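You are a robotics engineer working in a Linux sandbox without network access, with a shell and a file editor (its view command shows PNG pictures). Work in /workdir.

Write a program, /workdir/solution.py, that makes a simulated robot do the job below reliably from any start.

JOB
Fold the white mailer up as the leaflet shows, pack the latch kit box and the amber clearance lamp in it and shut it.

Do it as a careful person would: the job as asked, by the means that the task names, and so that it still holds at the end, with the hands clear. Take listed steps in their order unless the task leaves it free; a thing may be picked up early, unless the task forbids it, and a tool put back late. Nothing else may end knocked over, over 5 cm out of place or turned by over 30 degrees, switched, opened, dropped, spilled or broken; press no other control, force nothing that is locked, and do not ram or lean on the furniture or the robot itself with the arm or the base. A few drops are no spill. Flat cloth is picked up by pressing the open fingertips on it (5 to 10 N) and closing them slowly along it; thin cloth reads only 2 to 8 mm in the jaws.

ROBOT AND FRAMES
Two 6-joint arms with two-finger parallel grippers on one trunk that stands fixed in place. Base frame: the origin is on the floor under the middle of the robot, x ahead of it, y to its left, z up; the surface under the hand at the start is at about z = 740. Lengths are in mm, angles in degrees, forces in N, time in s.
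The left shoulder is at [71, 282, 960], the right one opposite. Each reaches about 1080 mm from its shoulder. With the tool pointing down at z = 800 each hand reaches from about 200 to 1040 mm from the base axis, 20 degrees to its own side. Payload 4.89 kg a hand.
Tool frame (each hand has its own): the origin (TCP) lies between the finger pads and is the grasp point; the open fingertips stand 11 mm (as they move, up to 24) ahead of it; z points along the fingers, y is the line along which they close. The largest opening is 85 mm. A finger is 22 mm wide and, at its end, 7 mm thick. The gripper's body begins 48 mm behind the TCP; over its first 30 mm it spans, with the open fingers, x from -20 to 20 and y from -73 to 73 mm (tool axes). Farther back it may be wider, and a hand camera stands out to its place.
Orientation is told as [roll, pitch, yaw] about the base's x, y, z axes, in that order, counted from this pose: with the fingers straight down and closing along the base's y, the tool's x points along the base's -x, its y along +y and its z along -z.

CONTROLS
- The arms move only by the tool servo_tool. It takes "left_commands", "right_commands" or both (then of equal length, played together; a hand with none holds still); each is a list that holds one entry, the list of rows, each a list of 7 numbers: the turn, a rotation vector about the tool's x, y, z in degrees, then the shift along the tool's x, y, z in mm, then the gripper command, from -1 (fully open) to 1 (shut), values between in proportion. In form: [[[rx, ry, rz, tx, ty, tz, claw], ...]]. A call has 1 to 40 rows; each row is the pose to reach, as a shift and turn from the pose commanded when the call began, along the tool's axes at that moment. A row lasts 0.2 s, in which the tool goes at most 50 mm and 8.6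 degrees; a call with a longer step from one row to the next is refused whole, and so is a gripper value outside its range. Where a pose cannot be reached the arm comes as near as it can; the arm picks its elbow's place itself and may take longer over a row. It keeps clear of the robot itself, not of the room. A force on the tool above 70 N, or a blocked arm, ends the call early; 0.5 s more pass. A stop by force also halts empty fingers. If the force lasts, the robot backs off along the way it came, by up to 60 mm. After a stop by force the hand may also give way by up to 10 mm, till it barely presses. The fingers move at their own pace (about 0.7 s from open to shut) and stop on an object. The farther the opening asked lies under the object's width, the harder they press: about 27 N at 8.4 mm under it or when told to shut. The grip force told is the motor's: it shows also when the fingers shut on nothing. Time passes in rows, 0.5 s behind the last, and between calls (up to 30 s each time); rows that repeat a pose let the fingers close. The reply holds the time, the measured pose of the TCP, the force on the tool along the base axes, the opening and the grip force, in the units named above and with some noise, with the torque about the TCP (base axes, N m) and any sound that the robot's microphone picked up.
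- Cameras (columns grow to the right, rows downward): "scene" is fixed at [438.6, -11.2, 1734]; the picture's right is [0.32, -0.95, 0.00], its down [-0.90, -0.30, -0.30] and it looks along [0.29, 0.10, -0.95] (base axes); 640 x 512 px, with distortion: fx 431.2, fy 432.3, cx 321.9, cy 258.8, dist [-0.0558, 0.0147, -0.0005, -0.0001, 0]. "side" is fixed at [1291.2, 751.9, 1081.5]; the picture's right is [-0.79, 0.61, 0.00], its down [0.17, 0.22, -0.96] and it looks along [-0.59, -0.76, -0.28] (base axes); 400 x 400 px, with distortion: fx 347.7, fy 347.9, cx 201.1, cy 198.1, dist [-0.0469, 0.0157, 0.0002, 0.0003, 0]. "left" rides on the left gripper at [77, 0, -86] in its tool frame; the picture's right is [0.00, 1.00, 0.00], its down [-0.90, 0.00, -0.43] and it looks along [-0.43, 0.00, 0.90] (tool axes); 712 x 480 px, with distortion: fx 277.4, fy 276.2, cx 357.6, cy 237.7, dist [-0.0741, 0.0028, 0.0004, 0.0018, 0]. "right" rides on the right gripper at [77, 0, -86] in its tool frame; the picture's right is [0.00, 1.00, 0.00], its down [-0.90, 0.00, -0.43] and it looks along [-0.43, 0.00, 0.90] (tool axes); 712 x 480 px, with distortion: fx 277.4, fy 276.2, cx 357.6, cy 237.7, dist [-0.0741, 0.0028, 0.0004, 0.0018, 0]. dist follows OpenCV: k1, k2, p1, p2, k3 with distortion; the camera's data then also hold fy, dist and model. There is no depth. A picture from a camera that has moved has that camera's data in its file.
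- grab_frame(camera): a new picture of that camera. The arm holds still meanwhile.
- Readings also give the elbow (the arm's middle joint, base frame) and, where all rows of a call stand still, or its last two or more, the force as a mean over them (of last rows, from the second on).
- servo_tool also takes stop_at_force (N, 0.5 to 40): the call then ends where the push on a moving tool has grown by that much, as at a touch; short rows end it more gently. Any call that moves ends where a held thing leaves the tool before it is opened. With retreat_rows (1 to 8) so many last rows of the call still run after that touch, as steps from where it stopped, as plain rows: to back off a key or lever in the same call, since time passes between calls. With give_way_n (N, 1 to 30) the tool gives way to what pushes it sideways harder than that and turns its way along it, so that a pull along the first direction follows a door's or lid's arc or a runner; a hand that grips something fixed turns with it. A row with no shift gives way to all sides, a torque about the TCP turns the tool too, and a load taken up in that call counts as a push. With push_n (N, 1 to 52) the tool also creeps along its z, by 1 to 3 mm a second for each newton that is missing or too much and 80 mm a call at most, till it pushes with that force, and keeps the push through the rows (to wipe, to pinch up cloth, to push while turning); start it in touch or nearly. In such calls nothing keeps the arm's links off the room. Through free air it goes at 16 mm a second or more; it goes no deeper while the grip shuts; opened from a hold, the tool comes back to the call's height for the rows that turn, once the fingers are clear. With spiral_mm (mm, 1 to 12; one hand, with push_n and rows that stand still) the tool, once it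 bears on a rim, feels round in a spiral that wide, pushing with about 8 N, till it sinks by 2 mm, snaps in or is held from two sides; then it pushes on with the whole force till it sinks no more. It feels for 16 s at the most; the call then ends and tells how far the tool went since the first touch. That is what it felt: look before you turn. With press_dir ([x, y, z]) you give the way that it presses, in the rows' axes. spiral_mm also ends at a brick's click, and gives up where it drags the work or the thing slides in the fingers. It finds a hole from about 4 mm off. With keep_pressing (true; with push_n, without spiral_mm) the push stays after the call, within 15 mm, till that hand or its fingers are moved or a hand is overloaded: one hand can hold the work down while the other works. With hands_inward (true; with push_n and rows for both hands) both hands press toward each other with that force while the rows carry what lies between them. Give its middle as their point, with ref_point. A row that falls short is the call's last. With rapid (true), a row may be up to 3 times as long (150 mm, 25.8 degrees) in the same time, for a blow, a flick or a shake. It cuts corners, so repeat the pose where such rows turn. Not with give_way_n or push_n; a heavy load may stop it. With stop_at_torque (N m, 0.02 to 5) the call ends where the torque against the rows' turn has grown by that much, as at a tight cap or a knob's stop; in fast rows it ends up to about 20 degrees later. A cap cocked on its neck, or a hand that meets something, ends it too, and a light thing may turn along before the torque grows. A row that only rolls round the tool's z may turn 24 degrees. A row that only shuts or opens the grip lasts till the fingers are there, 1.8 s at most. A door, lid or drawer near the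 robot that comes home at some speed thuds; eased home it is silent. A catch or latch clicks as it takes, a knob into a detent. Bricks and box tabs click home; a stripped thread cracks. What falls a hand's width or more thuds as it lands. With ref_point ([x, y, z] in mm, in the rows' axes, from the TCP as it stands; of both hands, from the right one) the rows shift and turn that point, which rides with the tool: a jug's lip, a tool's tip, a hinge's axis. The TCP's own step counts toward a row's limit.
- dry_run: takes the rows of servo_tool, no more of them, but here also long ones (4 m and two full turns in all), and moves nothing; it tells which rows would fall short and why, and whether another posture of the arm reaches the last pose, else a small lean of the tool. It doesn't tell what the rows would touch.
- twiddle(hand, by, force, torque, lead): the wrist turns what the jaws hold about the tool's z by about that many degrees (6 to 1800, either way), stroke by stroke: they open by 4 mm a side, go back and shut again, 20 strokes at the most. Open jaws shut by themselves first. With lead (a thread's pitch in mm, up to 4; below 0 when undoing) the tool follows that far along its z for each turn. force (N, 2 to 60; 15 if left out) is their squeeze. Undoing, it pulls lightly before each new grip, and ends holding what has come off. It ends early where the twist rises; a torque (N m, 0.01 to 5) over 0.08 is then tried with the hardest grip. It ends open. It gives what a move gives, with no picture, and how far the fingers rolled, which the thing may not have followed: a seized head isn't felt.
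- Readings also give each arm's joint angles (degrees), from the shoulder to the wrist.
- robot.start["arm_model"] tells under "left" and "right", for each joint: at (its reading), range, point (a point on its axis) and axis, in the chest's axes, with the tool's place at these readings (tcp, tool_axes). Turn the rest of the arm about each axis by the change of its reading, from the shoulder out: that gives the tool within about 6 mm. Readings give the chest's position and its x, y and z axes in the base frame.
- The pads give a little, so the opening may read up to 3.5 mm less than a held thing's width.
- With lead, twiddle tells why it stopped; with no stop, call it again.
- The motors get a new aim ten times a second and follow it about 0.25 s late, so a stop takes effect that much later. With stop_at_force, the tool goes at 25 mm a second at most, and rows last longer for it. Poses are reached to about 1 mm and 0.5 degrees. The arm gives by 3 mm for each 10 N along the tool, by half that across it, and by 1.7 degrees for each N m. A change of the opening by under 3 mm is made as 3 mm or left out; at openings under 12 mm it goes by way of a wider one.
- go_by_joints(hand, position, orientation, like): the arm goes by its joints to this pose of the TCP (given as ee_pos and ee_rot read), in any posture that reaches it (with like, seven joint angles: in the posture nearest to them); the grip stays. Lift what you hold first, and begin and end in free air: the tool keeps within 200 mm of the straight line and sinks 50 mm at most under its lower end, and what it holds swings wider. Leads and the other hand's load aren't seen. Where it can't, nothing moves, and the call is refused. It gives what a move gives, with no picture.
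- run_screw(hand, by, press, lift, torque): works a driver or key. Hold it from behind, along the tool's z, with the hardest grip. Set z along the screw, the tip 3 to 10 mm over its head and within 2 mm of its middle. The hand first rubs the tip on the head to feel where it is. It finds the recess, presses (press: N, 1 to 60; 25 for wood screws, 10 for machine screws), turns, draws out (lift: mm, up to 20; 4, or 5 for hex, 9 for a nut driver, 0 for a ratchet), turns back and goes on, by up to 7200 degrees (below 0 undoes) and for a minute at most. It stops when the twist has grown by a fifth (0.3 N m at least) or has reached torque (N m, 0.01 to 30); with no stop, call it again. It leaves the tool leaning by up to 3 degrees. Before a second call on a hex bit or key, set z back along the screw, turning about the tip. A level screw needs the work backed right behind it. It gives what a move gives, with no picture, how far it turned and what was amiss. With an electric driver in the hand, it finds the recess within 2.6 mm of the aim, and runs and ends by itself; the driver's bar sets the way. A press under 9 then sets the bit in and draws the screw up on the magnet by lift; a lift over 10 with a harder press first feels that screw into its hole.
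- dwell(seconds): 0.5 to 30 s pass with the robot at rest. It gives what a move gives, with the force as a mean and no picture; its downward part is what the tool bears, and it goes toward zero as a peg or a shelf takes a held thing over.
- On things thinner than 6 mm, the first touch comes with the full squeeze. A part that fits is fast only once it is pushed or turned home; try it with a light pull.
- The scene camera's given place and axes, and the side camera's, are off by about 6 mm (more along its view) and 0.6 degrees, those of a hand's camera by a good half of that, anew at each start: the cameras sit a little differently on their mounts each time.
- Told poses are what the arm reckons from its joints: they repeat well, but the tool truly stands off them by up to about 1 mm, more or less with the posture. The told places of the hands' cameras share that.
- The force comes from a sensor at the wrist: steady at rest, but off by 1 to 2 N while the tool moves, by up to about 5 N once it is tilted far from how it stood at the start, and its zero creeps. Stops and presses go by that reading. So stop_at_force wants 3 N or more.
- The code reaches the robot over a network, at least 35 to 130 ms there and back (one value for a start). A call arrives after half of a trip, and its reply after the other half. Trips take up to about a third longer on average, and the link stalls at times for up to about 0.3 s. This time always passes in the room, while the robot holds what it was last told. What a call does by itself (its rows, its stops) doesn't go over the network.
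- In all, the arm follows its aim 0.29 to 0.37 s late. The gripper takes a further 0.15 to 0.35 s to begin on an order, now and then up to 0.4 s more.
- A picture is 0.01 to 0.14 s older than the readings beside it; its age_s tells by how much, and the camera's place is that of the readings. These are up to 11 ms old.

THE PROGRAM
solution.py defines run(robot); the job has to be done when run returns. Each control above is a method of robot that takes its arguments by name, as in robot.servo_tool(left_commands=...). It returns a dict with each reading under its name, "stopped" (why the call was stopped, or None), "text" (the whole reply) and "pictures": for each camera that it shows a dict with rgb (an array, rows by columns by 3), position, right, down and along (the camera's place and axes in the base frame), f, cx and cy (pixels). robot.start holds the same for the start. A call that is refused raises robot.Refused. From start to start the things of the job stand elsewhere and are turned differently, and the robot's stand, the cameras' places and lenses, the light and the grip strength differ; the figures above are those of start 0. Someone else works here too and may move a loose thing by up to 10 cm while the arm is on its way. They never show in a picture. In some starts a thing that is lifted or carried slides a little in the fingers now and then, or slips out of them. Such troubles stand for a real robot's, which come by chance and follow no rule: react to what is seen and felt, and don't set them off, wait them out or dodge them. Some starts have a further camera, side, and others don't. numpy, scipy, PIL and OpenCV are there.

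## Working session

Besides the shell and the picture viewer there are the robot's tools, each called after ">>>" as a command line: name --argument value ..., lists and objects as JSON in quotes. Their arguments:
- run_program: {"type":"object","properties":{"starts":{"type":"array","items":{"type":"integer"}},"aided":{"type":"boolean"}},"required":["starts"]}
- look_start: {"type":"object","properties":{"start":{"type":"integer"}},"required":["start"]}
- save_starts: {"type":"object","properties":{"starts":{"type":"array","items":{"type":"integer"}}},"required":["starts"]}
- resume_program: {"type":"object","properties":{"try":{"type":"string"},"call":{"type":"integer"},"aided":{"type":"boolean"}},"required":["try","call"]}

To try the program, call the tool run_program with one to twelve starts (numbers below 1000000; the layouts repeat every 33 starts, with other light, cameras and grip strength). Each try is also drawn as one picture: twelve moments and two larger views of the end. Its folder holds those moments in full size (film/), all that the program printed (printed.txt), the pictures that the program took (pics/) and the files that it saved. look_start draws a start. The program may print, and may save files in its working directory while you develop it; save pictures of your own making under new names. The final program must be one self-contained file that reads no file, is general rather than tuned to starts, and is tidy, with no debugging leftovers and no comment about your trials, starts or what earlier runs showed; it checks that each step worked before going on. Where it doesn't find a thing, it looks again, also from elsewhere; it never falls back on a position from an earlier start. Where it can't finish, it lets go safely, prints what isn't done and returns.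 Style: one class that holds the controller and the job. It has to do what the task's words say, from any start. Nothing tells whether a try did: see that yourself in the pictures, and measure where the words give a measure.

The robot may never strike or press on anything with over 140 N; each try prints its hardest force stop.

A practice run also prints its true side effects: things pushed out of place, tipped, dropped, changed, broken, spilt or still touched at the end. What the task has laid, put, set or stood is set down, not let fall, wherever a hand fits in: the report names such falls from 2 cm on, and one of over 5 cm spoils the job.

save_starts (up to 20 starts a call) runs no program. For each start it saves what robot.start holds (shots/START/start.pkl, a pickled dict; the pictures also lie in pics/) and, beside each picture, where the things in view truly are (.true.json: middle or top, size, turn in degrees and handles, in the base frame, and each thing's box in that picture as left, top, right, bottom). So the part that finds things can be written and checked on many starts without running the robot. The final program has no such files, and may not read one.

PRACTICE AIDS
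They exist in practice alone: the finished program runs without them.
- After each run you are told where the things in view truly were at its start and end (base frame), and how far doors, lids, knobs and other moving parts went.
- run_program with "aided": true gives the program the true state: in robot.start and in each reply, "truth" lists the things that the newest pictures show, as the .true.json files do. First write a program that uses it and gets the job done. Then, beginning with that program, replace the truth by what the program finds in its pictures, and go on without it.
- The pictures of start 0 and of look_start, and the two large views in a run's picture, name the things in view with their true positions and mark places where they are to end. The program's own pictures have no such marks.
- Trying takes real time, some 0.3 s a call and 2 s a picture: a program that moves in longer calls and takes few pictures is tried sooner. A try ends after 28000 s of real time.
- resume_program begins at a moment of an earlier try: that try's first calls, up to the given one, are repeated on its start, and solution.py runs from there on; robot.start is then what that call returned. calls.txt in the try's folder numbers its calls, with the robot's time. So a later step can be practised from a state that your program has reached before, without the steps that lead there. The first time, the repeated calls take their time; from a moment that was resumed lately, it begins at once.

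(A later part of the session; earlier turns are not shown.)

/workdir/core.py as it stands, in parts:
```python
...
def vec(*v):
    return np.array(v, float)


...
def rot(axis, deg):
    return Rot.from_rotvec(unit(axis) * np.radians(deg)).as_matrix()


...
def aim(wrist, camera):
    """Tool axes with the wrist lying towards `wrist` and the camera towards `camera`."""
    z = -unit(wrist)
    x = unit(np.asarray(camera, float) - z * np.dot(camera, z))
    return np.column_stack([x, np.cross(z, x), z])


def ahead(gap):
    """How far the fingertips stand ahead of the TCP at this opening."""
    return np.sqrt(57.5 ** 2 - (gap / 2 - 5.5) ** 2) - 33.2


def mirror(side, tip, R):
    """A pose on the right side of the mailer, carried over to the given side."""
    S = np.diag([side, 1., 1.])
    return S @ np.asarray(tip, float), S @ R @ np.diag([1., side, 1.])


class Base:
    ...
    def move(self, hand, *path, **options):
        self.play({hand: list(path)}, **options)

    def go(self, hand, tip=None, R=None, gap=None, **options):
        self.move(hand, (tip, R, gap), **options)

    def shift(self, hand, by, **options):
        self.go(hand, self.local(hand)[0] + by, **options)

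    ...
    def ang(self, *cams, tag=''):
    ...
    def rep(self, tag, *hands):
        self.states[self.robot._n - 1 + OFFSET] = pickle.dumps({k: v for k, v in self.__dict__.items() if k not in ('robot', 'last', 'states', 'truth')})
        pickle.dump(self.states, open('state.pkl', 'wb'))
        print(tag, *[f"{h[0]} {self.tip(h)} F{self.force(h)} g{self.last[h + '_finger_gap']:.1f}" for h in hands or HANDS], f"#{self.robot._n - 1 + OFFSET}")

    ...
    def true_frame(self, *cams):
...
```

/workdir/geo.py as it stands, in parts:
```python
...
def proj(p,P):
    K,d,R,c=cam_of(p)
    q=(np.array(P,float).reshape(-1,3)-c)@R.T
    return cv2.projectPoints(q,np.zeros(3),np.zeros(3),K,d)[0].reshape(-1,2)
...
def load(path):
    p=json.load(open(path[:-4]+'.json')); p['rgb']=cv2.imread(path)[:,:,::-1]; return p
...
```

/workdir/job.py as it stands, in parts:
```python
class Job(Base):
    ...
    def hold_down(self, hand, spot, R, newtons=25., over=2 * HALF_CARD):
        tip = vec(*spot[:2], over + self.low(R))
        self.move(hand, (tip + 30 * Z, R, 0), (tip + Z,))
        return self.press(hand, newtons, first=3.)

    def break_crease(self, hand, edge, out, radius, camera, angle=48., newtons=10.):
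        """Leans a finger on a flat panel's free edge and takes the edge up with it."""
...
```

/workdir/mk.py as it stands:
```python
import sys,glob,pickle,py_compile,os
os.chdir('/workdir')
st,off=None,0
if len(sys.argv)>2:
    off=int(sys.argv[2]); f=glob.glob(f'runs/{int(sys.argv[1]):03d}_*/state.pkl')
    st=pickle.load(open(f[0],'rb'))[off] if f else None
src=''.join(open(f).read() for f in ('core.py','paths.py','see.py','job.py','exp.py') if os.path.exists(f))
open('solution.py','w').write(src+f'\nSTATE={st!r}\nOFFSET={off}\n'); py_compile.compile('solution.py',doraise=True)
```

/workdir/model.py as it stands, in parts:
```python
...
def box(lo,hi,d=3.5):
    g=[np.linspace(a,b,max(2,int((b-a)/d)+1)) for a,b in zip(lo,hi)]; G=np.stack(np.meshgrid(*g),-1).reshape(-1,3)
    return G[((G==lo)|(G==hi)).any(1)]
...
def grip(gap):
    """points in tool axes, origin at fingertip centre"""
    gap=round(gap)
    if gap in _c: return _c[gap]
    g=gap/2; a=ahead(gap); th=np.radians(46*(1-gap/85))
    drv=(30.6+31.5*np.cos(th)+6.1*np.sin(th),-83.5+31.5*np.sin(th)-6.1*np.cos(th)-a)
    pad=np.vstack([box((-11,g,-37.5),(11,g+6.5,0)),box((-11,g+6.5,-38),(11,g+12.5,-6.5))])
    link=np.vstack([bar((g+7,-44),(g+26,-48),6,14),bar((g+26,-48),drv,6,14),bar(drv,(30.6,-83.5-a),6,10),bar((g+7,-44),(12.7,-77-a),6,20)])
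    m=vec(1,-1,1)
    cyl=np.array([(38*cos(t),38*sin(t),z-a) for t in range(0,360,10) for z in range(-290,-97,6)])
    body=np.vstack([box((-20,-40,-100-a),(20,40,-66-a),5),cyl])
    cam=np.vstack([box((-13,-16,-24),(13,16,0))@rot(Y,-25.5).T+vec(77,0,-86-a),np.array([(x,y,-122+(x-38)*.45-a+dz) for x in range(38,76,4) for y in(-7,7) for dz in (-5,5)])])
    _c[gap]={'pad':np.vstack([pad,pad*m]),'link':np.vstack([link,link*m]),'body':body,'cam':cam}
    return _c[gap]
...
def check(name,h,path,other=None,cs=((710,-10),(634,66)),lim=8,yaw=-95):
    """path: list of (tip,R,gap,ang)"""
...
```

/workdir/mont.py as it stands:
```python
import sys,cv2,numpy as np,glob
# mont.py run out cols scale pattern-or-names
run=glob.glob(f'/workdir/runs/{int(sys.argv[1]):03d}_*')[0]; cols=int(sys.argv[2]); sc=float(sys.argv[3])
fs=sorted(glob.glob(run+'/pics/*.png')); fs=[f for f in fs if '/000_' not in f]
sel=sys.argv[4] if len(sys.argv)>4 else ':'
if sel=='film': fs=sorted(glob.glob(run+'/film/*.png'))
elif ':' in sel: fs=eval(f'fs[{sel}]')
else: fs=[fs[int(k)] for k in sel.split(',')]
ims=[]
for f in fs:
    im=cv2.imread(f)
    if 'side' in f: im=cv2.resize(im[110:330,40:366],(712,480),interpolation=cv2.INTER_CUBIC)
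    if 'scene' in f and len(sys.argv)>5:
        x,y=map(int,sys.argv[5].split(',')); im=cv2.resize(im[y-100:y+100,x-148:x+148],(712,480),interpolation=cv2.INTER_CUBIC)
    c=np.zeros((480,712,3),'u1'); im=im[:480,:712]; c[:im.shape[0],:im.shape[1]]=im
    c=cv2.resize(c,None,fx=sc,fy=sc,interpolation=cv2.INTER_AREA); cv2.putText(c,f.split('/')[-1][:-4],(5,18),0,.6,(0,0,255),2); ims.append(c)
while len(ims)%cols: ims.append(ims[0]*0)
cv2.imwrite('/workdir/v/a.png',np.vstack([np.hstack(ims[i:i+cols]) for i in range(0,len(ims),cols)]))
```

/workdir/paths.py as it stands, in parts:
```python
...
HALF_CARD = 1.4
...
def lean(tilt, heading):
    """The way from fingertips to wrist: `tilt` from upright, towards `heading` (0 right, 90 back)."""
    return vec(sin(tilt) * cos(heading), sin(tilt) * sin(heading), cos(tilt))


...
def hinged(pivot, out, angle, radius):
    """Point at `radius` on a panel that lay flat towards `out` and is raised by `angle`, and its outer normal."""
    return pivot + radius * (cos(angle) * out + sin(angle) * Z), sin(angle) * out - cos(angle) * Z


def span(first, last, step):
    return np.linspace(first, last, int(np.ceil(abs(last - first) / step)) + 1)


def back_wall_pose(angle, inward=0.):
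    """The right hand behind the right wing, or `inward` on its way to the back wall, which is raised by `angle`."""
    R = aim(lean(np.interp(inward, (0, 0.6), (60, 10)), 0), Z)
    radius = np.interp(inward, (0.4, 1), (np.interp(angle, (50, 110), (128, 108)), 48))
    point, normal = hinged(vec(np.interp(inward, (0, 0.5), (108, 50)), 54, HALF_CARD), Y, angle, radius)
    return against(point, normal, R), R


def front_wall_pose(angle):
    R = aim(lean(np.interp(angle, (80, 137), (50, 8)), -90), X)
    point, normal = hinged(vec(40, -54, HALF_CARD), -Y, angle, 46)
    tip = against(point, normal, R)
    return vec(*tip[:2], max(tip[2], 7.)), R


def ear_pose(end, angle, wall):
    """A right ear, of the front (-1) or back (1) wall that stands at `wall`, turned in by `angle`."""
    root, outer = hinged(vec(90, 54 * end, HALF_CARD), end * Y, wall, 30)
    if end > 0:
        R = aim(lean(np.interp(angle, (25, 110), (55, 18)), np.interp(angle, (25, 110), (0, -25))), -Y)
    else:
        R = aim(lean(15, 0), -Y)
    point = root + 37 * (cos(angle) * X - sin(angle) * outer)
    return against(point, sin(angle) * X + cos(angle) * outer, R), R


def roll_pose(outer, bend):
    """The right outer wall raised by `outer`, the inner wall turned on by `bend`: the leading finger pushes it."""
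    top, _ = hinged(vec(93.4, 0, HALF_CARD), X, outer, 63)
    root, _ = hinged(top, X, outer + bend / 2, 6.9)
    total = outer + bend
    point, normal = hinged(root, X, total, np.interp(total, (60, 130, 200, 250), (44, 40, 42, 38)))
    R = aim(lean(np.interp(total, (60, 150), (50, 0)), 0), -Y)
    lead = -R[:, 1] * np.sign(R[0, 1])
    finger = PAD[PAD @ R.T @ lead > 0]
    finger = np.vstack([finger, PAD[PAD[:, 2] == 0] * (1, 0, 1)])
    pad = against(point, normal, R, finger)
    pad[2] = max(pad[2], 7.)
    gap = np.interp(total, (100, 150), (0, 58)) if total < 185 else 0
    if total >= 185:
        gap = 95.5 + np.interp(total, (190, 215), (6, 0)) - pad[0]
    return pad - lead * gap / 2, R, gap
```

>>> resume_program --try "016_start0" --call 81 --aided true

```text
start 0: the program ran to its end; ended at 252 s after 57 calls; force stops 0; side effects: ml box is still touched; picture: runs/019_start0/film.png
truly, at the start (base frame, mm): white mailer middle [728.0, 112.0, 741.0], turned -115.0 degrees; latch kit box middle [972.0, 298.0, 749.0], turned -121.0 degrees; white mailer inside top [732.0, 110.0, 743.0], turned -115.0 degrees; amber clearance lamp middle [506.0, -120.0, 749.0], turned -150.0 degrees; white mailer right inner wall middle [645.0, -63.0, 741.0], turned to 0.0 degrees (shut 90.0, open 0.0); white mailer left front ear middle [701.0, 251.0, 741.0], turned to -0.0 degrees (shut 90.0, open 0.0); white mailer right wall top middle [660.0, -32.0, 741.0], turned to 0.0 degrees (shut 90.0, open 0.0); white mailer right outer wall middle [675.0, -1.0, 741.0], turned to -0.0 degrees (shut 90.0, open 0.0); white mailer right front ear middle [604.0, 45.0, 741.0], turned to -0.0 degrees (shut 90.0, open 0.0); white mailer left wall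 top middle [797.0, 257.0, 741.0], turned to 0.0 degrees (shut 90.0, open 0.0); white mailer left inner wall middle [812.0, 287.0, 741.0], turned to 0.0 degrees (shut 90.0, open 0.0); white mailer left outer wall middle [782.0, 225.0, 741.0], turned to -0.0 degrees (shut 90.0, open 0.0); white mailer front wall middle [651.0, 149.0, 741.0], turned to 0.0 degrees (shut 90.0, open 0.0); white mailer right back ear middle [756.0, -27.0, 741.0], turned to 0.0 degrees (shut 90.0, open 0.0); brown bullet plug middle [656.0, -372.0, 746.0], turned 45.0 degrees; brown bullet plug middle [634.0, -395.0, 746.0], turned 45.0 degrees
truly, at the end (base frame, mm): white mailer middle [710.0, 61.0, 741.0], turned -98.0 degrees; latch kit box middle [972.0, 298.0, 749.0], turned -121.0 degrees; white mailer inside top [714.0, 60.0, 743.0], turned -98.0 degrees; amber clearance lamp middle [506.0, -120.0, 749.0], turned -150.0 degrees; white mailer back wall middle [775.0, 52.0, 771.0], turned to 68.8 degrees (shut 90.0, open 0.0); white mailer left back ear middle [791.0, 164.0, 769.0], turned to -1.3 degrees (shut 90.0, open 0.0); white mailer right wall top middle [688.0, -97.0, 742.0], turned to -0.3 degrees (shut 90.0, open 0.0); white mailer left outer wall middle [728.0, 185.0, 742.0], turned to 0.2 degrees (shut 90.0, open 0.0); white mailer right back ear middle [740.0, -35.0, 778.0], turned to 87.0 degrees (shut 90.0, open 0.0); white mailer right inner wall middle [683.0, -131.0, 742.0], turned to 0.2 degrees (shut 90.0, open 0.0); white mailer front wall middle [648.0, 70.0, 771.0], turned to 73.5 degrees (shut 90.0, open 0.0); white mailer right lid wing middle [789.0, -56.0, 850.0], turned to 1.3 degrees (shut 90.0, open 0.0); white mailer right outer wall middle [693.0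, -63.0, 742.0], turned to 0.1 degrees (shut 90.0, open 0.0); white mailer left front ear middle [664.0, 182.0, 770.0], turned to -1.1 degrees (shut 90.0, open 0.0); white mailer right front ear middle [658.0, -23.0, 777.0], turned to 87.9 degrees (shut 90.0, open 0.0); white mailer lid middle [805.0, 48.0, 849.0], turned to 0.8 degrees (shut 90.0, open 0.0)
truly, parts that move: white mailer right inner wall turns from 90 (shut) to 0 (open) degrees: 0 at the start, 0 to 0.2 on the way, 0.2 at the end; white mailer left front ear turns from 90 (shut) to 0 (open) degrees: -0 at the start, -3 to 0.1 on the way, -1.1 at the end; white mailer right wall top turns from 90 (shut) to 0 (open) degrees: 0 at the start, -0.3 to 0 on the way, -0.3 at the end; white mailer right outer wall turns from 90 (shut) to 0 (open) degrees: -0 at the start, -0 to 0.7 on the way, 0.1 at the end; white mailer right front ear turns from 90 (shut) to 0 (open) degrees: -0 at the start, -3 to 148 on the way, 87.9 at the end; white mailer left wall top turns from 90 (shut) to 0 (open) degrees: 0 at the start, 0 to 0.5 on the way, 0.4 at the end; white mailer left inner wall turns from 90 (shut) to 0 (open) degrees: 0 at the start, 0 to 0 on the way, -0 at the end; white mailer left outer wall turns from 90 (shut) to 0 (open) degrees: -0 at the start, -0 to 0.8 on the way, 0.2 at the end
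14.8
held l [-25.2  25.2   4.9] F[ 1.7 -7.1 35. ] g0.0 r [167.2 112.4 109.8] F[-0.6 -1.1  2.4] g0.0 #85
   edge right 11.7 -3.4 -0.3
arc l [-25.8  27.3   4.9] F[ 1.3 -0.7 32.9] g0.0 r [-22.6 -88.2  54. ] F[ 1.8 -7.7  6.3] g0.0 #100
    Bwall=78 Fwall=60 LBear=-1 lid=1 RBear=-1 (array([-0.7,  2.3,  1. ]), -98.0, 0)
    Bwall=78 Fwall=28 LBear=-1 lid=1 RBear=-1 (array([-0.7,  2.3,  1. ]), -98.0, 0)
   frame [710.2  60.7] -98.0 7
scoop l [-25.3  24.9   4.9] F[ 1.6 -0.9 33.4] g0.0 r [  40.8 -140.6    5.9] F[-0.5 -0.3 -0.2] g0.0 #106
138 l [-25.3  25.    4.9] F[ 1.3 -0.7 33.2] g0.0 r [ 39.6 -23.   36.6] F[-0.7 -4.6  2.6] g0.0 #107
    Bwall=78 Fwall=136 LBear=-1 LFear=-3 lid=1 RBear=-1 RFear=-3 RLwing=1 (array([-0.3, -0.3,  1. ]), -98.0, 0)
    Bwall=78 Fwall=81 LBear=-1 LFear=-1 lid=1 RBear=-1 RFear=-1 (array([-0.3, -0.3,  1. ]), -98.0, 0)
   frame [710.2  60.7] -98.0 7
free l [-25.4  25.2   4.9] F[ 1.2 -0.8 33.6] g0.0 r [ 40.4 -82.7  38.5] F[0.2 0.5 0.3] g0.0 #115
at ear l [-25.4  25.2   4.9] F[ 1.5 -0.2 32.7] g0.0 r [121.7 -83.8  25.9] F[-0.3 -0.3  1.1] g0.0 #116
ear l [-25.4  25.2   4.9] F[ 1.2 -0.6 33.3] g0.0 r [ 63.  -31.5  35.8] F[0.  0.4 1.7] g0.0 #117
    Bwall=78 Fwall=74 LBear=-1 LFear=-1 lid=1 RBear=-1 RFear=148 (array([-0.3, -0.3,  1. ]), -98.0, 0)
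    Bwall=78 Fwall=74 LBear=-1 LFear=-1 lid=1 RBear=-1 RFear=88 RLwing=1 (array([-0.3, -0.3,  1. ]), -98.0, 0)
free l [-25.5  25.2   4.9] F[ 1.  -0.4 33.1] g0.0 r [117.4 -31.1 105.3] F[-0.5 -0.3  0.8] g0.0 #125
at ear l [-25.5  25.2   4.9] F[ 1.8 -0.1 33.4] g0.0 r [121.7  82.6  26.1] F[-0.7 -0.9  3. ] g0.0 #126
ear l [-25.5  25.2   4.9] F[ 0.8 -0.5 33.1] g0.0 r [62.6 33.2 36.8] F[ 0.8 -0.8  1.3] g0.0 #127
    Bwall=70 Fwall=74 LBear=-1 LFear=-1 RBear=146 RFear=88 RLwing=1 (array([-0.3, -0.3,  1. ]), -98.0, 0)
    Bwall=69 Fwall=74 LBear=-1 LFear=-1 RBear=87 RFear=88 RLwing=1 (array([-0.3, -0.3,  1. ]), -98.0, 0)
   frame [710.5  60.9] -98.1 7
free l [-25.3  24.9   4.9] F[ 0.7 -0.5 33.7] g0.0 r [154.9  29.7  66.5] F[-0.5 -0.7  1.3] g0.0 #138
```

```bash
cd /workdir && ls runs/019_start0/pics | grep png | tail -12 && python3 mont.py 19 2 0.9 -5,-4,-3,-1 330,260
```

```text
148_side.png
149_right.png
154_scene.png
155_side.png
158_scene.png
159_side.png
160_right.png
165_scene.png
166_side.png
167_right.png
168_scene.png
169_side.png
```

View /workdir/v/a.png

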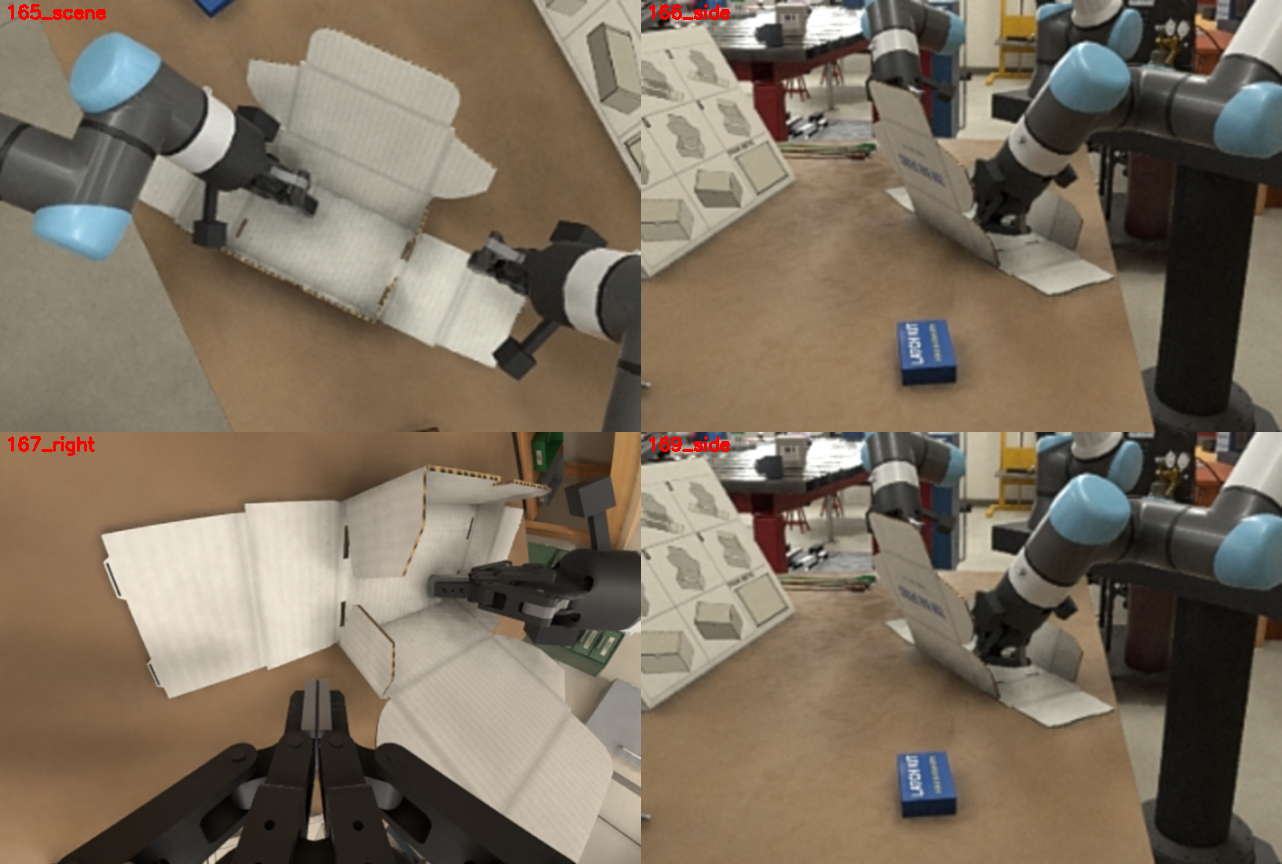

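```bash
cd /workdir && cat > exp.py <<'EOF'


def run(robot):
    s = Job(robot); h = 'right'
    p, R = back_wall_pose(60)
    s.move(h, (vec(175, 40, 110), R), (vec(175, p[1], p[2]),), (p,))
    s.move(h, *[back_wall_pose(a) for a in span(60, 100, 6)], hold=20); s.rep('back', h); s.ang()
    s.move(h, *[back_wall_pose(a) for a in span(100, 68, 6)]); s.shift(h, X * 70); s.ang()
    p, R = front_wall_pose(62)
    s.move(h, (vec(180, -100, 110), aim(Z, -Y)), (p + Z * 50, R), (p,))
    s.move(h, *[front_wall_pose(a) for a in span(62, 97, 6)], hold=20); s.rep('front', h); s.ang()
    s.move(h, *[front_wall_pose(a) for a in span(97, 68, 6)]); s.ang()
    s.move(h, (vec(60, -110, 90),), (vec(240, -40, 90), aim(Z, -Y))); s.rep('nudged')
    s.break_crease(h, (225, 0), X, 65, -Y, 50); s.rep('arc'); s.ang()
    s.shift(h, X * 40); s.ang(); s.true_frame('scene', 'side'); s.rep('broken')
EOF
python3 mk.py 19 138
```

```text
(no output)
```

>>> resume_program --try "019_start0" --call 138 --aided true

```text
start 0: the program ran to its end; ended at 311 s after 30 calls; force stops 0; side effects: ml box is still touched; picture: runs/020_start0/film.png
truly, at the start (base frame, mm): white mailer middle [728.0, 112.0, 741.0], turned -115.0 degrees; latch kit box middle [972.0, 298.0, 749.0], turned -121.0 degrees; white mailer inside top [732.0, 110.0, 743.0], turned -115.0 degrees; amber clearance lamp middle [506.0, -120.0, 749.0], turned -150.0 degrees; white mailer right inner wall middle [645.0, -63.0, 741.0], turned to 0.0 degrees (shut 90.0, open 0.0); white mailer left front ear middle [701.0, 251.0, 741.0], turned to -0.0 degrees (shut 90.0, open 0.0); white mailer right wall top middle [660.0, -32.0, 741.0], turned to 0.0 degrees (shut 90.0, open 0.0);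 white mailer right outer wall middle [675.0, -1.0, 741.0], turned to -0.0 degrees (shut 90.0, open 0.0); white mailer right front ear middle [604.0, 45.0, 741.0], turned to -0.0 degrees (shut 90.0, open 0.0); white mailer left wall top middle [797.0, 257.0, 741.0], turned to 0.0 degrees (shut 90.0, open 0.0); white mailer left inner wall middle [812.0, 287.0, 741.0], turned to 0.0 degrees (shut 90.0, open 0.0); white mailer left outer wall middle [782.0, 225.0, 741.0], turned to -0.0 degrees (shut 90.0, open 0.0); white mailer front wall middle [651.0, 149.0, 741.0], turned to 0.0 degrees (shut 90.0, open 0.0); white mailer right back ear middle [756.0, -27.0, 741.0], turned to 0.0 degrees (shut 90.0, open 0.0); brown bullet plug middle [656.0, -372.0, 746.0], turned 45.0 degrees; brown bullet plug middle [634.0, -395.0, 746.0], turned 45.0 degrees
truly, at the end (base frame, mm): white mailer middle [711.0, 61.0, 741.0], turned -98.0 degrees; latch kit box middle [972.0, 298.0, 749.0], turned -121.0 degrees; white mailer inside top [715.0, 61.0, 743.0], turned -98.0 degrees; amber clearance lamp middle [506.0, -120.0, 749.0], turned -150.0 degrees; white mailer back wall middle [771.0, 53.0, 772.0], turned to 78.1 degrees (shut 90.0, open 0.0); white mailer right inner wall middle [685.0, -129.0, 752.0], turned to 19.8 degrees (shut 90.0, open 0.0); white mailer left back ear middle [787.0, 166.0, 771.0], turned to -1.2 degrees (shut 90.0, open 0.0); white mailer left outer wall middle [728.0, 185.0, 742.0], turned to 0.2 degrees (shut 90.0, open 0.0); white mailer front wall middle [653.0, 69.0, 772.0], turned to 80.8 degrees (shut 90.0, open 0.0); white mailer right wall top middle [689.0, -97.0, 742.0], turned to -0.3 degrees (shut 90.0, open 0.0); white mailer left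 front ear middle [668.0, 182.0, 771.0], turned to -1.1 degrees (shut 90.0, open 0.0); white mailer lid middle [787.0, 51.0, 855.0], turned to 1.3 degrees (shut 90.0, open 0.0); white mailer left wall top middle [733.0, 220.0, 742.0], turned to 0.4 degrees (shut 90.0, open 0.0); white mailer left lid wing middle [802.0, 155.0, 855.0], turned to -1.4 degrees (shut 90.0, open 0.0); white mailer right back ear middle [735.0, -34.0, 776.0], turned to 87.0 degrees (shut 90.0, open 0.0); white mailer right outer wall middle [694.0, -63.0, 742.0], turned to 0.0 degrees (shut 90.0, open 0.0)
truly, parts that move: white mailer right inner wall turns from 90 (shut) to 0 (open) degrees: 0 at the start, 0 to 47.2 on the way, 19.8 at the end; white mailer left front ear turns from 90 (shut) to 0 (open) degrees: -0 at the start, -3 to 0.1 on the way, -1.1 at the end; white mailer right wall top turns from 90 (shut) to 0 (open) degrees: 0 at the start, -0.3 to 9.2 on the way, -0.3 at the end; white mailer right outer wall turns from 90 (shut) to 0 (open) degrees: -0 at the start, -0.1 to 0.7 on the way, 0 at the end; white mailer right front ear turns from 90 (shut) to 0 (open) degrees: -0 at the start, -3 to 148 on the way, 87.9 at the end; white mailer left wall top turns from 90 (shut) to 0 (open) degrees: 0 at the start, 0 to 0.5 on the way, 0.4 at the end; white mailer left inner wall turns from 90 (shut) to 0 (open) degrees: 0 at the start, 0 to 0 on the way, -0 at the end; white mailer left outer wall turns from 90 (shut) to 0 (open) degrees: -0 at the start, -0 to 0.8 on the way, 0.2 at the end
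back r [108.3  49.8 113.3] F[0.  1.9 2.9] g0.0 #140
    Bwall=82 Fwall=74 LBear=-1 LFear=-1 LLwing=-4 lid=4 RBear=87 RFear=88 RLwing=47 (array([-0. , -0.6,  1. ]), -98.0, 0)
    Bwall=78 Fwall=74 LBear=-1 LFear=-1 LLwing=-1 lid=1 RBear=87 RFear=88 RLwing=24 (array([-0. , -0.6,  1. ]), -98.0, 0)
front r [ 40.5 -57.   46.5] F[-1.3 -8.  -0.1] g0.0 #146
    Bwall=78 Fwall=93 LBear=-1 LFear=-1 LLwing=-1 lid=1 RBear=87 RFear=88 (array([-0.2,  0.4,  1. ]), -98.0, 0)
    Bwall=78 Fwall=81 LBear=-1 LFear=-1 LLwing=-1 lid=1 RBear=87 RFear=88 (array([-0.2,  0.4,  1. ]), -98.0, 0)
nudged l [-25.3  25.4   4.9] F[-0.3 -0.8 33.4] g0.0 r [240.1 -40.1  89.5] F[-0.3 -0.1  0.4] g0.0 #150
   edge right 10.4 -2.8 -0.3
arc l [-25.5  25.5   4.9] F[-0.5 -0.2 32.3] g0.0 r [201.6   0.4  50.9] F[6.7 0.2 7.9] g0.0 #163
    Bwall=78 Fwall=81 LBear=-1 LFear=-1 lid=1 RBear=87 RFear=88 RIwall=47 RWtop=9 (array([-0.2,  0.4,  1. ]), -98.0, 0)
    Bwall=78 Fwall=81 LBear=-1 LFear=-1 LLwing=-1 lid=1 RBear=87 RIwall=20 (array([-0.2,  0.4,  1. ]), -98.0, 0)
   frame [711.1  61.3] -97.8 8
broken l [-24.9  25.    4.9] F[ 0.9  2.1 32.4] g0.0 r [240.3  -1.2  48.1] F[-0.5  0.5  0. ] g0.0 #168
```

```bash
cd /workdir && cat > ov.py <<'EOF'
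import sys,pickle
from model import *
from geo import *
st=pickle.loads(pickle.load(open('runs/019_start0/state.pkl','rb'))[138])
out=[]
for name,hand,crop in (('167_right','left',(430,712,40,280)),('168_scene','right',(380,480,250,350)),('168_scene','left',(240,350,180,290)),('169_side','left',(160,280,110,260))):
    p=load(f'runs/019_start0/pics/{name}.png'); k=520/(crop[1]-crop[0])
    im=cv2.resize(np.ascontiguousarray(p['rgb'][crop[2]:crop[3],crop[0]:crop[1],::-1]),None,fx=k,fy=k,interpolation=cv2.INTER_CUBIC)
    im=np.clip((im/255.)**.6*255,0,255).astype('u1')
    P,R=st['cmd'][hand]
    if hand=='left': P=P+vec(0,0,9)
    tip=P+R[:,2]*ahead(0)
    def d(pts,c):
        for u in proj(p,np.array(pts,float)@R.T+tip): cv2.circle(im,(int((u[0]-crop[0]+.5)*k),int((u[1]-crop[2]+.5)*k)),2,c,-1)
    d([(x,0,z) for x in (0,) for z in range(0,-260,-20)],(0,255,0))
    d([(x,0,z) for x in (-40,) for z in range(-80,-220,-20)],(0,0,255))
    d([(x,0,z) for x in (-60,) for z in range(-80,-220,-20)],(0,255,255))
    d([(77,0,-110)],(255,0,0))
    c=np.zeros((600,520,3),'u1'); c[:min(600,len(im))]=im[:600]; out.append(c)
cv2.imwrite('v/a.png',np.vstack([np.hstack(out[:2]),np.hstack(out[2:])]))
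EOF
python3 ov.py
```

```text
(no output)
```

View /workdir/v/a.png

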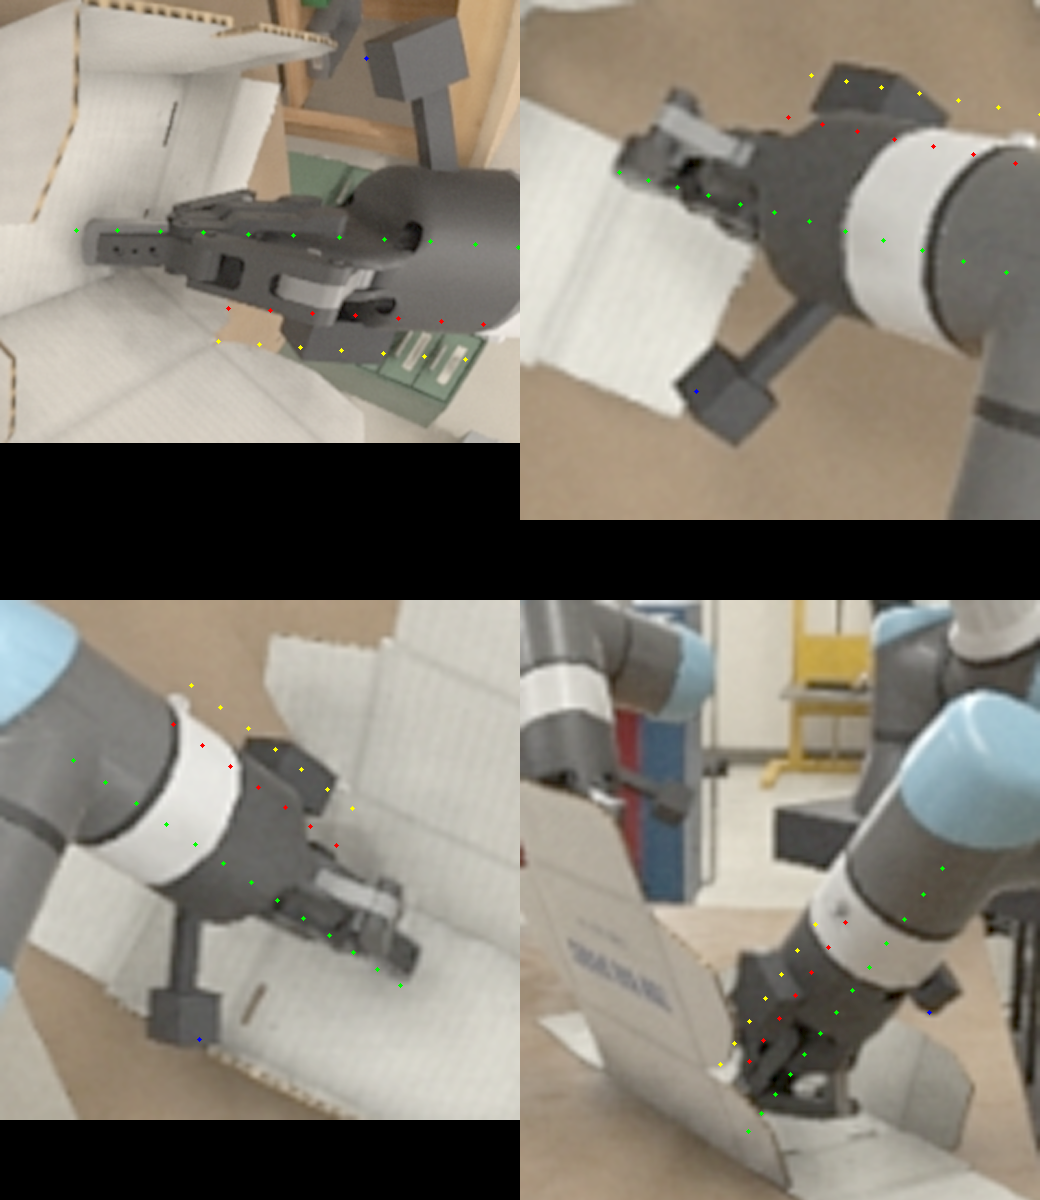

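```bash
cd /workdir && python3 - <<'EOF'
s=open('model.py').read()
s=s.replace("'body':body,'cam':cam}","'body':body,'cam':cam,'block':box((-72,-24,-134-a),(-35,24,-80-a),5)}")
open('model.py','w').write(s)
s=open('paths.py').read()
s=s.replace("top, _ = hinged(vec(93.4, 0, HALF_CARD), X, outer, 63)","top, _ = hinged(vec(93.4, -4, HALF_CARD), X, outer, 63)")
s=s.replace("R = aim(lean(np.interp(total, (60, 150), (50, 0)), 0), -Y)","R = rot(X, np.interp(total, (60, 130), (0, 12))) @ aim(lean(np.interp(total, (60, 150), (50, 0)), 0), -Y)")
open('paths.py','w').write(s)
EOF
cat > chk.py <<'EOF'
from model import *
exec(open('paths.py').read())
HB=(vec(0,-45,7),aim(lean(48,-90),-X),0)
check('holdback','left',[(*HB,{'back':a,'lid':3}) for a in (23,100,130,136)],cs=())
check('back','right',[(*back_wall_pose(a),0,{'back':a}) for a in span(20,130,10)],HB,cs=())
HL=(*mirror(-1,vec(25,24,7),aim(lean(38,-10),-Y)),0)
check('holdL','left',[(*HL,{'back':78,'front':a}) for a in span(0,138,10)],cs=())
check('front','right',[(*front_wall_pose(a),0,{'back':78,'front':a}) for a in span(20,138,10)],HL,cs=())
for y,h in ((10,-25),(5,-20),(0,-20)):
    HL=(*mirror(-1,vec(25,y,7),aim(lean(38,h),-Y)),0)
    check('holdL2','left',[(*HL,{'back':b,'front':b,'lbe':e,'lfe':e}) for b in (75,90) for e in (0,90)],cs=(),lim=15)
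HL=(*mirror(-1,vec(25,5,7),aim(lean(38,-20),-Y)),0)
check('bear','right',[(*ear_pose(1,a,78),0,{'back':78,'front':80,'rbe':a}) for a in span(0,150,10)],HL)
check('fear','right',[(*ear_pose(-1,a,80),0,{'back':78,'front':80,'rfe':a}) for a in span(0,150,10)],HL)
st=[(o,35) for o in span(0,90,10)]+[(90,b) for b in span(45,180,10)]
check('roll','right',[(*roll_pose(o,b),{'back':90,'front':90,'rbe':90,'rfe':90,'rout':o,'rtop':b/2,'rin':b/2}) for o,b in st],HL)
for o,b in st: print(o,round(b),roll_pose(o,b)[0],round(roll_pose(o,b)[2]),end='; ')
EOF
python3 chk.py
```

```text
holdback pad-table:2@0 pad-base:0@0 pad-front:0@0 link-lid:0@3 link-flap:0@3
back pad-rwing:0@0 link-rwing:0@4
holdL pad-table:2@0 pad-base:0@0 block-lid:0@0 block-lwing:0@0 link-front:4@14
front pad-table:2@0 pad-front:0@0
holdL2 pad-table:1@0 pad-base:0@0 link-lfe:0@1 link-lbe:0@3 body-lfe:0@1 block-lid:0@2 block-lwing:0@2
holdL2 pad-table:1@0 pad-base:0@0 link-lfe:0@1 link-lbe:0@3 body-lfe:0@1 block-lid:0@2 block-lwing:0@2
holdL2 pad-table:1@0 pad-base:0@0 link-lfe:0@1 link-lbe:1@3 body-lfe:0@1 link-front:14@2 body-front:14@2 block-lid:4@2 block-lwing:4@2
bear pad-rbe:0@0 block-rwing:0@14 block-lid:0@15 block-flap:1@15
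     (710, -10) err 0 q [ -6.  40.  89. 139.  35.  -2.] [ 12.  52. 100. 155.  77.  20.] low 132 arms 135 grippers 58 othererr 0
     (634, 66) err 0 q [  0.  37.  96. 150.  35.   9.] [ 20.  48. 109. 166.  79.  28.] low 114 arms 135 grippers 58 othererr 0
fear pad-rfe:0@0
     (710, -10) err 0 q [  8.  33.  93. 137.  75.  13.] [ 13.  39. 106. 143.  76.  19.] low 228 arms 130 grippers 56 othererr 0
     (634, 66) err 0 q [ 17.  30.  99. 142.  76.  22.] [ 22.  37. 112. 149.  77.  27.] low 222 arms 130 grippers 56 othererr 0
roll pad-rin:0@0 block-flap:7@15 pad-rout:0@22 pad-rtop:1@24 pad-rfe:3@24 block-lid:7@17 pad-rbe:3@24 block-rwing:7@18 link-rout:1@24 link-rtop:2@24 link-rfe:4@24 link-rin:1@24
     (710, -10) err 0 q [-13.  31.  91. 136.  40. -12.] [ 19.  42. 105. 146.  95.  23.] low 140 arms 106 grippers 36 othererr 0
     (634, 66) err 0 q [ -6.  27.  95. 139.  40.  -2.] [ 28.  39. 118. 155.  96.  32.] low 140 arms 106 grippers 36 othererr 0
0.0 35 [207.3  -4.   16.9] 0; 10.0 35 [202.1  -4.   37.2] 0; 20.0 35 [193.   -4.   56.4] 0; 30.0 35 [180.7  -4.   73.1] 0; 40.0 35 [166.   -4.   86.9] 0; 50.0 35 [149.   -4.   97.7] 0; 60.0 35 [130.6  -4.  105.2] 0; 70.0 35 [114.1  -3.8 108.2] 6; 80.0 35 [100.6  -3.5 107.3] 17; 90.0 35 [ 88.   -3.3 104.5] 29; 90 45 [ 87.3  -3.4 101.2] 41; 90 55 [87.  -3.7 98.1] 52; 90 64 [84.8 -4.  93.6] 58; 90 74 [80.4 -4.  86.4] 58; 90 84 [77.3 -4.  78.5] 58; 90 93 [75.7 -4.  70.5] 58; 90 103 [73.6 -4.  62.9] 54; 90 112 [73.1 -4.  55.5] 51; 90 122 [73.5 -4.  48.7] 45; 90 132 [75.3 -4.  42.7] 40; 90 141 [77.8 -4.  37.6] 35; 90 151 [80.6 -4.  33.5] 30; 90 161 [83.8 -4.  30.4] 23; 90 170 [87.  -4.  27.8] 17; 90 180 [90.3 -4.  26.4] 10; 
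```

```bash
cd /workdir && python3 - <<'EOF'
s=open('paths.py').read()
s=s.replace("R = aim(lean(np.interp(angle, (25, 110), (55, 18)), np.interp(angle, (25, 110), (0, -25))), -Y)","R = rot(X, np.interp(angle, (25, 130), (0, 16))) @ aim(lean(np.interp(angle, (25, 110), (55, 16)), 0), -Y)")
open('paths.py','w').write(s)
EOF
cat > chk.py <<'EOF'
from model import *
exec(open('paths.py').read())
HL=(*mirror(-1,vec(25,20,7),rot(X,8)@aim(lean(35,0),-Y)),0)
check('holdL','left',[(*HL,{'back':78,'front':a}) for a in span(0,138,10)],cs=(),lim=12)
check('bear','right',[(*ear_pose(1,a,78),0,{'back':78,'front':80,'rbe':a,'rfe':88}) for a in span(0,150,10)],HL,lim=12)
for x,t in ((40,12),(45,10),(35,15)):
    HL=(*mirror(-1,vec(x,-6,6),rot(X,10)@aim(lean(t,0),-Y)),0)
    check('holdL2','left',[(*HL,{'back':b,'front':b,'lbe':e,'lfe':e}) for b in (70,80,90) for e in (80,90)],cs=(),lim=15)
    st=[(o,35) for o in span(0,90,10)]+[(90,b) for b in span(45,180,10)]
    check('roll','right',[(*roll_pose(o,b),{'back':90,'front':90,'rbe':90,'rfe':90,'rout':o,'rtop':b/2,'rin':b/2}) for o,b in st],HL)
    check('fear','right',[(*ear_pose(-1,a,80),0,{'back':78,'front':80,'rfe':a}) for a in span(0,150,10)],HL)
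EOF
python3 chk.py
```

```text
holdL pad-table:2@0 pad-base:0@0 block-lid:0@0 block-lwing:0@0 link-front:1@14 body-lfe:11@13 pad-front:10@14 link-lfe:9@14
bear pad-rbe:0@0 block-rwing:6@9
     (710, -10) err 0 q [ -6.  40.  89. 139.  35.  -2.] [ 13.  52.  98. 158.  80.  18.] low 132 arms 129 grippers 54 othererr 0
     (634, 66) err 0 q [  0.  37. 100. 156.  35.   9.] [ 22.  48. 107. 162.  83.  26.] low 114 arms 129 grippers 54 othererr 0
holdL2 pad-table:3@0 pad-base:0@0 link-lfe:0@0 link-lbe:5@5 block-lid:5@4 block-flap:14@4 block-lwing:4@4
roll pad-rin:0@0 block-flap:7@15 pad-rout:0@22 pad-rtop:1@24 pad-rfe:3@24 block-lid:7@17 pad-rbe:3@24 block-rwing:7@18 link-rout:1@24 link-rtop:2@24 link-rfe:4@24 link-rin:1@24
     (710, -10) err 0 q [-13.  31.  91. 136.  40. -12.] [ 19.  42. 105. 146.  95.  23.] low 140 arms 61 grippers 10 othererr 0
     (634, 66) err 0 q [ -6.  27.  95. 139.  40.  -2.] [ 28.  39. 118. 155.  96.  32.] low 140 arms 61 grippers 10 othererr 0
fear pad-rfe:0@0
     (710, -10) err 0 q [  8.  33.  93. 137.  75.  13.] [ 13.  39. 106. 143.  76.  19.] low 228 arms 87 grippers 33 othererr 0
     (634, 66) err 0 q [ 17.  30.  99. 142.  76.  22.] [ 22.  37. 112. 149.  77.  27.] low 222 arms 87 grippers 33 othererr 0
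holdL2 pad-table:3@0 pad-base:0@0 link-lfe:0@0 link-lbe:4@5 block-lid:5@4 block-flap:14@4 block-lwing:5@4
roll pad-rin:0@0 block-flap:7@15 pad-rout:0@22 pad-rtop:1@24 pad-rfe:3@24 block-lid:7@17 pad-rbe:3@24 block-rwing:7@18 link-rout:1@24 link-rtop:2@24 link-rfe:4@24 link-rin:1@24
     (710, -10) err 0 q [-13.  31.  91. 136.  40. -12.] [ 19.  42. 105. 146.  95.  23.] low 140 arms 61 grippers 13 othererr 0
     (634, 66) err 0 q [ -6.  27.  95. 139.  40.  -2.] [ 28.  39. 118. 155.  96.  32.] low 140 arms 61 grippers 13 othererr 0
fear pad-rfe:0@0
     (710, -10) err 0 q [  8.  33.  93. 137.  75.  13.] [ 13.  39. 106. 143.  76.  19.] low 228 arms 87 grippers 35 othererr 0
     (634, 66) err 0 q [ 17.  30.  99. 142.  76.  22.] [ 22.  37. 112. 149.  77.  27.] low 222 arms 87 grippers 35 othererr 0
holdL2 pad-table:2@0 pad-base:0@0 link-lfe:0@0 body-lfe:13@2 link-lbe:5@5 block-lid:4@4 block-flap:14@4 block-lwing:4@4
roll pad-rin:0@0 block-flap:7@15 pad-rout:0@22 pad-rtop:1@24 pad-rfe:3@24 block-lid:7@17 pad-rbe:3@24 block-rwing:7@18 link-rout:1@24 link-rtop:2@24 link-rfe:4@24 link-rin:1@24
     (710, -10) err 0 q [-13.  31.  91. 136.  40. -12.] [ 19.  42. 105. 146.  95.  23.] low 140 arms 64 grippers 10 othererr 0
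     (634, 66) err 0 q [ -6.  27.  95. 139.  40.  -2.] [ 28.  39. 118. 155.  96.  32.] low 140 arms 64 grippers 10 othererr 0
fear pad-rfe:0@0
     (710, -10) err 0 q [  8.  33.  93. 137.  75.  13.] [ 13.  39. 106. 143.  76.  19.] low 228 arms 90 grippers 32 othererr 0
     (634, 66) err 0 q [ 17.  30.  99. 142.  76.  22.] [ 22.  37. 112. 149.  77.  27.] low 222 arms 90 grippers 32 othererr 0
```

```bash
cd /workdir && cat > chk.py <<'EOF'
from model import *
exec(open('paths.py').read())
st=[(o,35) for o in span(50,90,20)]+[(90,b) for b in span(45,180,20)]
for x,y,f,t in ((30,25,25,10),(35,25,22,8),(25,28,22,15),(38,25,28,4),(20,28,20,20)):
    HL=(*mirror(-1,vec(x,y,8),rot(X,f)@aim(lean(t,0),-Y)),0)
    check(f'holdL2 {x,y,f,t}','left',[(*HL,{'back':b,'front':b,'lbe':e,'lfe':e}) for b in (72,80,90) for e in (84,92)],cs=(),lim=15)
    check('roll','right',[(*roll_pose(o,b),{}) for o,b in st],HL,cs=((680,20),),lim=0)
EOF
python3 chk.py
```

```text
holdL2 (30, 25, 25, 10) pad-table:2@0 pad-base:0@0 link-lfe:0@3 link-lbe:6@3 body-lfe:11@1 block-lid:4@4 block-lwing:11@4
roll 
     (680, 20) err 0 q [  0.  29.  93. 139.  54.   7.] [ 22.  40. 108. 147.  95.  27.] low 212 arms 48 grippers 2 othererr 0
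holdL2 (35, 25, 22, 8) pad-table:3@0 pad-base:0@0 link-lfe:3@5 link-lbe:4@1 block-lid:0@4 block-flap:14@4 block-lwing:8@4
roll 
     (680, 20) err 0 q [  0.  29.  93. 139.  54.   7.] [ 22.  40. 108. 147.  95.  27.] low 212 arms 46 grippers 2 othererr 0
holdL2 (25, 28, 22, 15) pad-table:2@0 pad-base:0@0 link-lfe:2@5 link-lbe:0@1 body-lfe:11@1 cam-front:13@0 block-lid:0@4 pad-back:14@4 block-flap:11@4 block-lwing:2@4
roll 
     (680, 20) err 0 q [  0.  29.  93. 139.  54.   7.] [ 22.  40. 108. 147.  95.  27.] low 212 arms 57 grippers 2 othererr 0
holdL2 (38, 25, 28, 4) pad-table:2@0 pad-base:0@0 link-lfe:0@3 link-lbe:8@3 body-lfe:12@3 block-lid:12@4
roll 
     (680, 20) err 0 q [  0.  29.  93. 139.  54.   7.] [ 22.  40. 108. 147.  95.  27.] low 212 arms 41 grippers 1 othererr 0
holdL2 (20, 28, 20, 20) pad-table:2@0 pad-base:0@0 link-lfe:2@5 link-lbe:0@1 body-lfe:9@1 cam-front:11@0 pad-back:14@4 block-lid:0@4 block-lwing:0@4 block-flap:6@4
roll 
     (680, 20) err 0 q [  0.  29.  93. 139.  54.   7.] [ 22.  40. 108. 147.  95.  27.] low 212 arms 65 grippers 6 othererr 0
```

```bash
cd /workdir && cat > exp.py <<'EOF'


def run(robot):
    s = Job(robot); h = 'right'
    s.shift('left', Z*20)
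    HL = mirror(-1, (25, 2, 7), rot(X, 14) @ aim(lean(36, 0), -Y))
    print(s.hold_down('left', *HL)); s.true_frame('scene', 'side')
    p, R, _ = roll_pose(0, 12)
    s.move(h, (vec(250, -4, 30), R), (vec(245, -4, 7),)); s.rep('scoop')
    for part in ([(0, b) for b in span(10, 40, 8)], [(o, 40) for o in span(0, 50, 8)], [(o, 40) for o in span(50, 90, 8)], [(90, b) for b in span(40, 90, 8)],
                 [(90, b) for b in span(90, 130, 8)], [(90, b) for b in span(130, 155, 8)], [(90, b) for b in span(155, 170, 5)], [(90, b) for b in span(170, 180, 5)]):
        s.move(h, *[roll_pose(*k) for k in part], hold=2); s.rep(part[-1], h); s.ang('scene', 'side', 'left')
    s.go(h, gap=0, hold=4); s.rep('shut', h); s.ang('scene', 'side', 'left')
    s.go(h, gap=25, hold=4); s.shift(h, Z*70); s.ang('scene', 'side', 'right', 'left'); s.rep('free', h)
EOF
python3 mk.py 20 168
```

```text
(no output)
```

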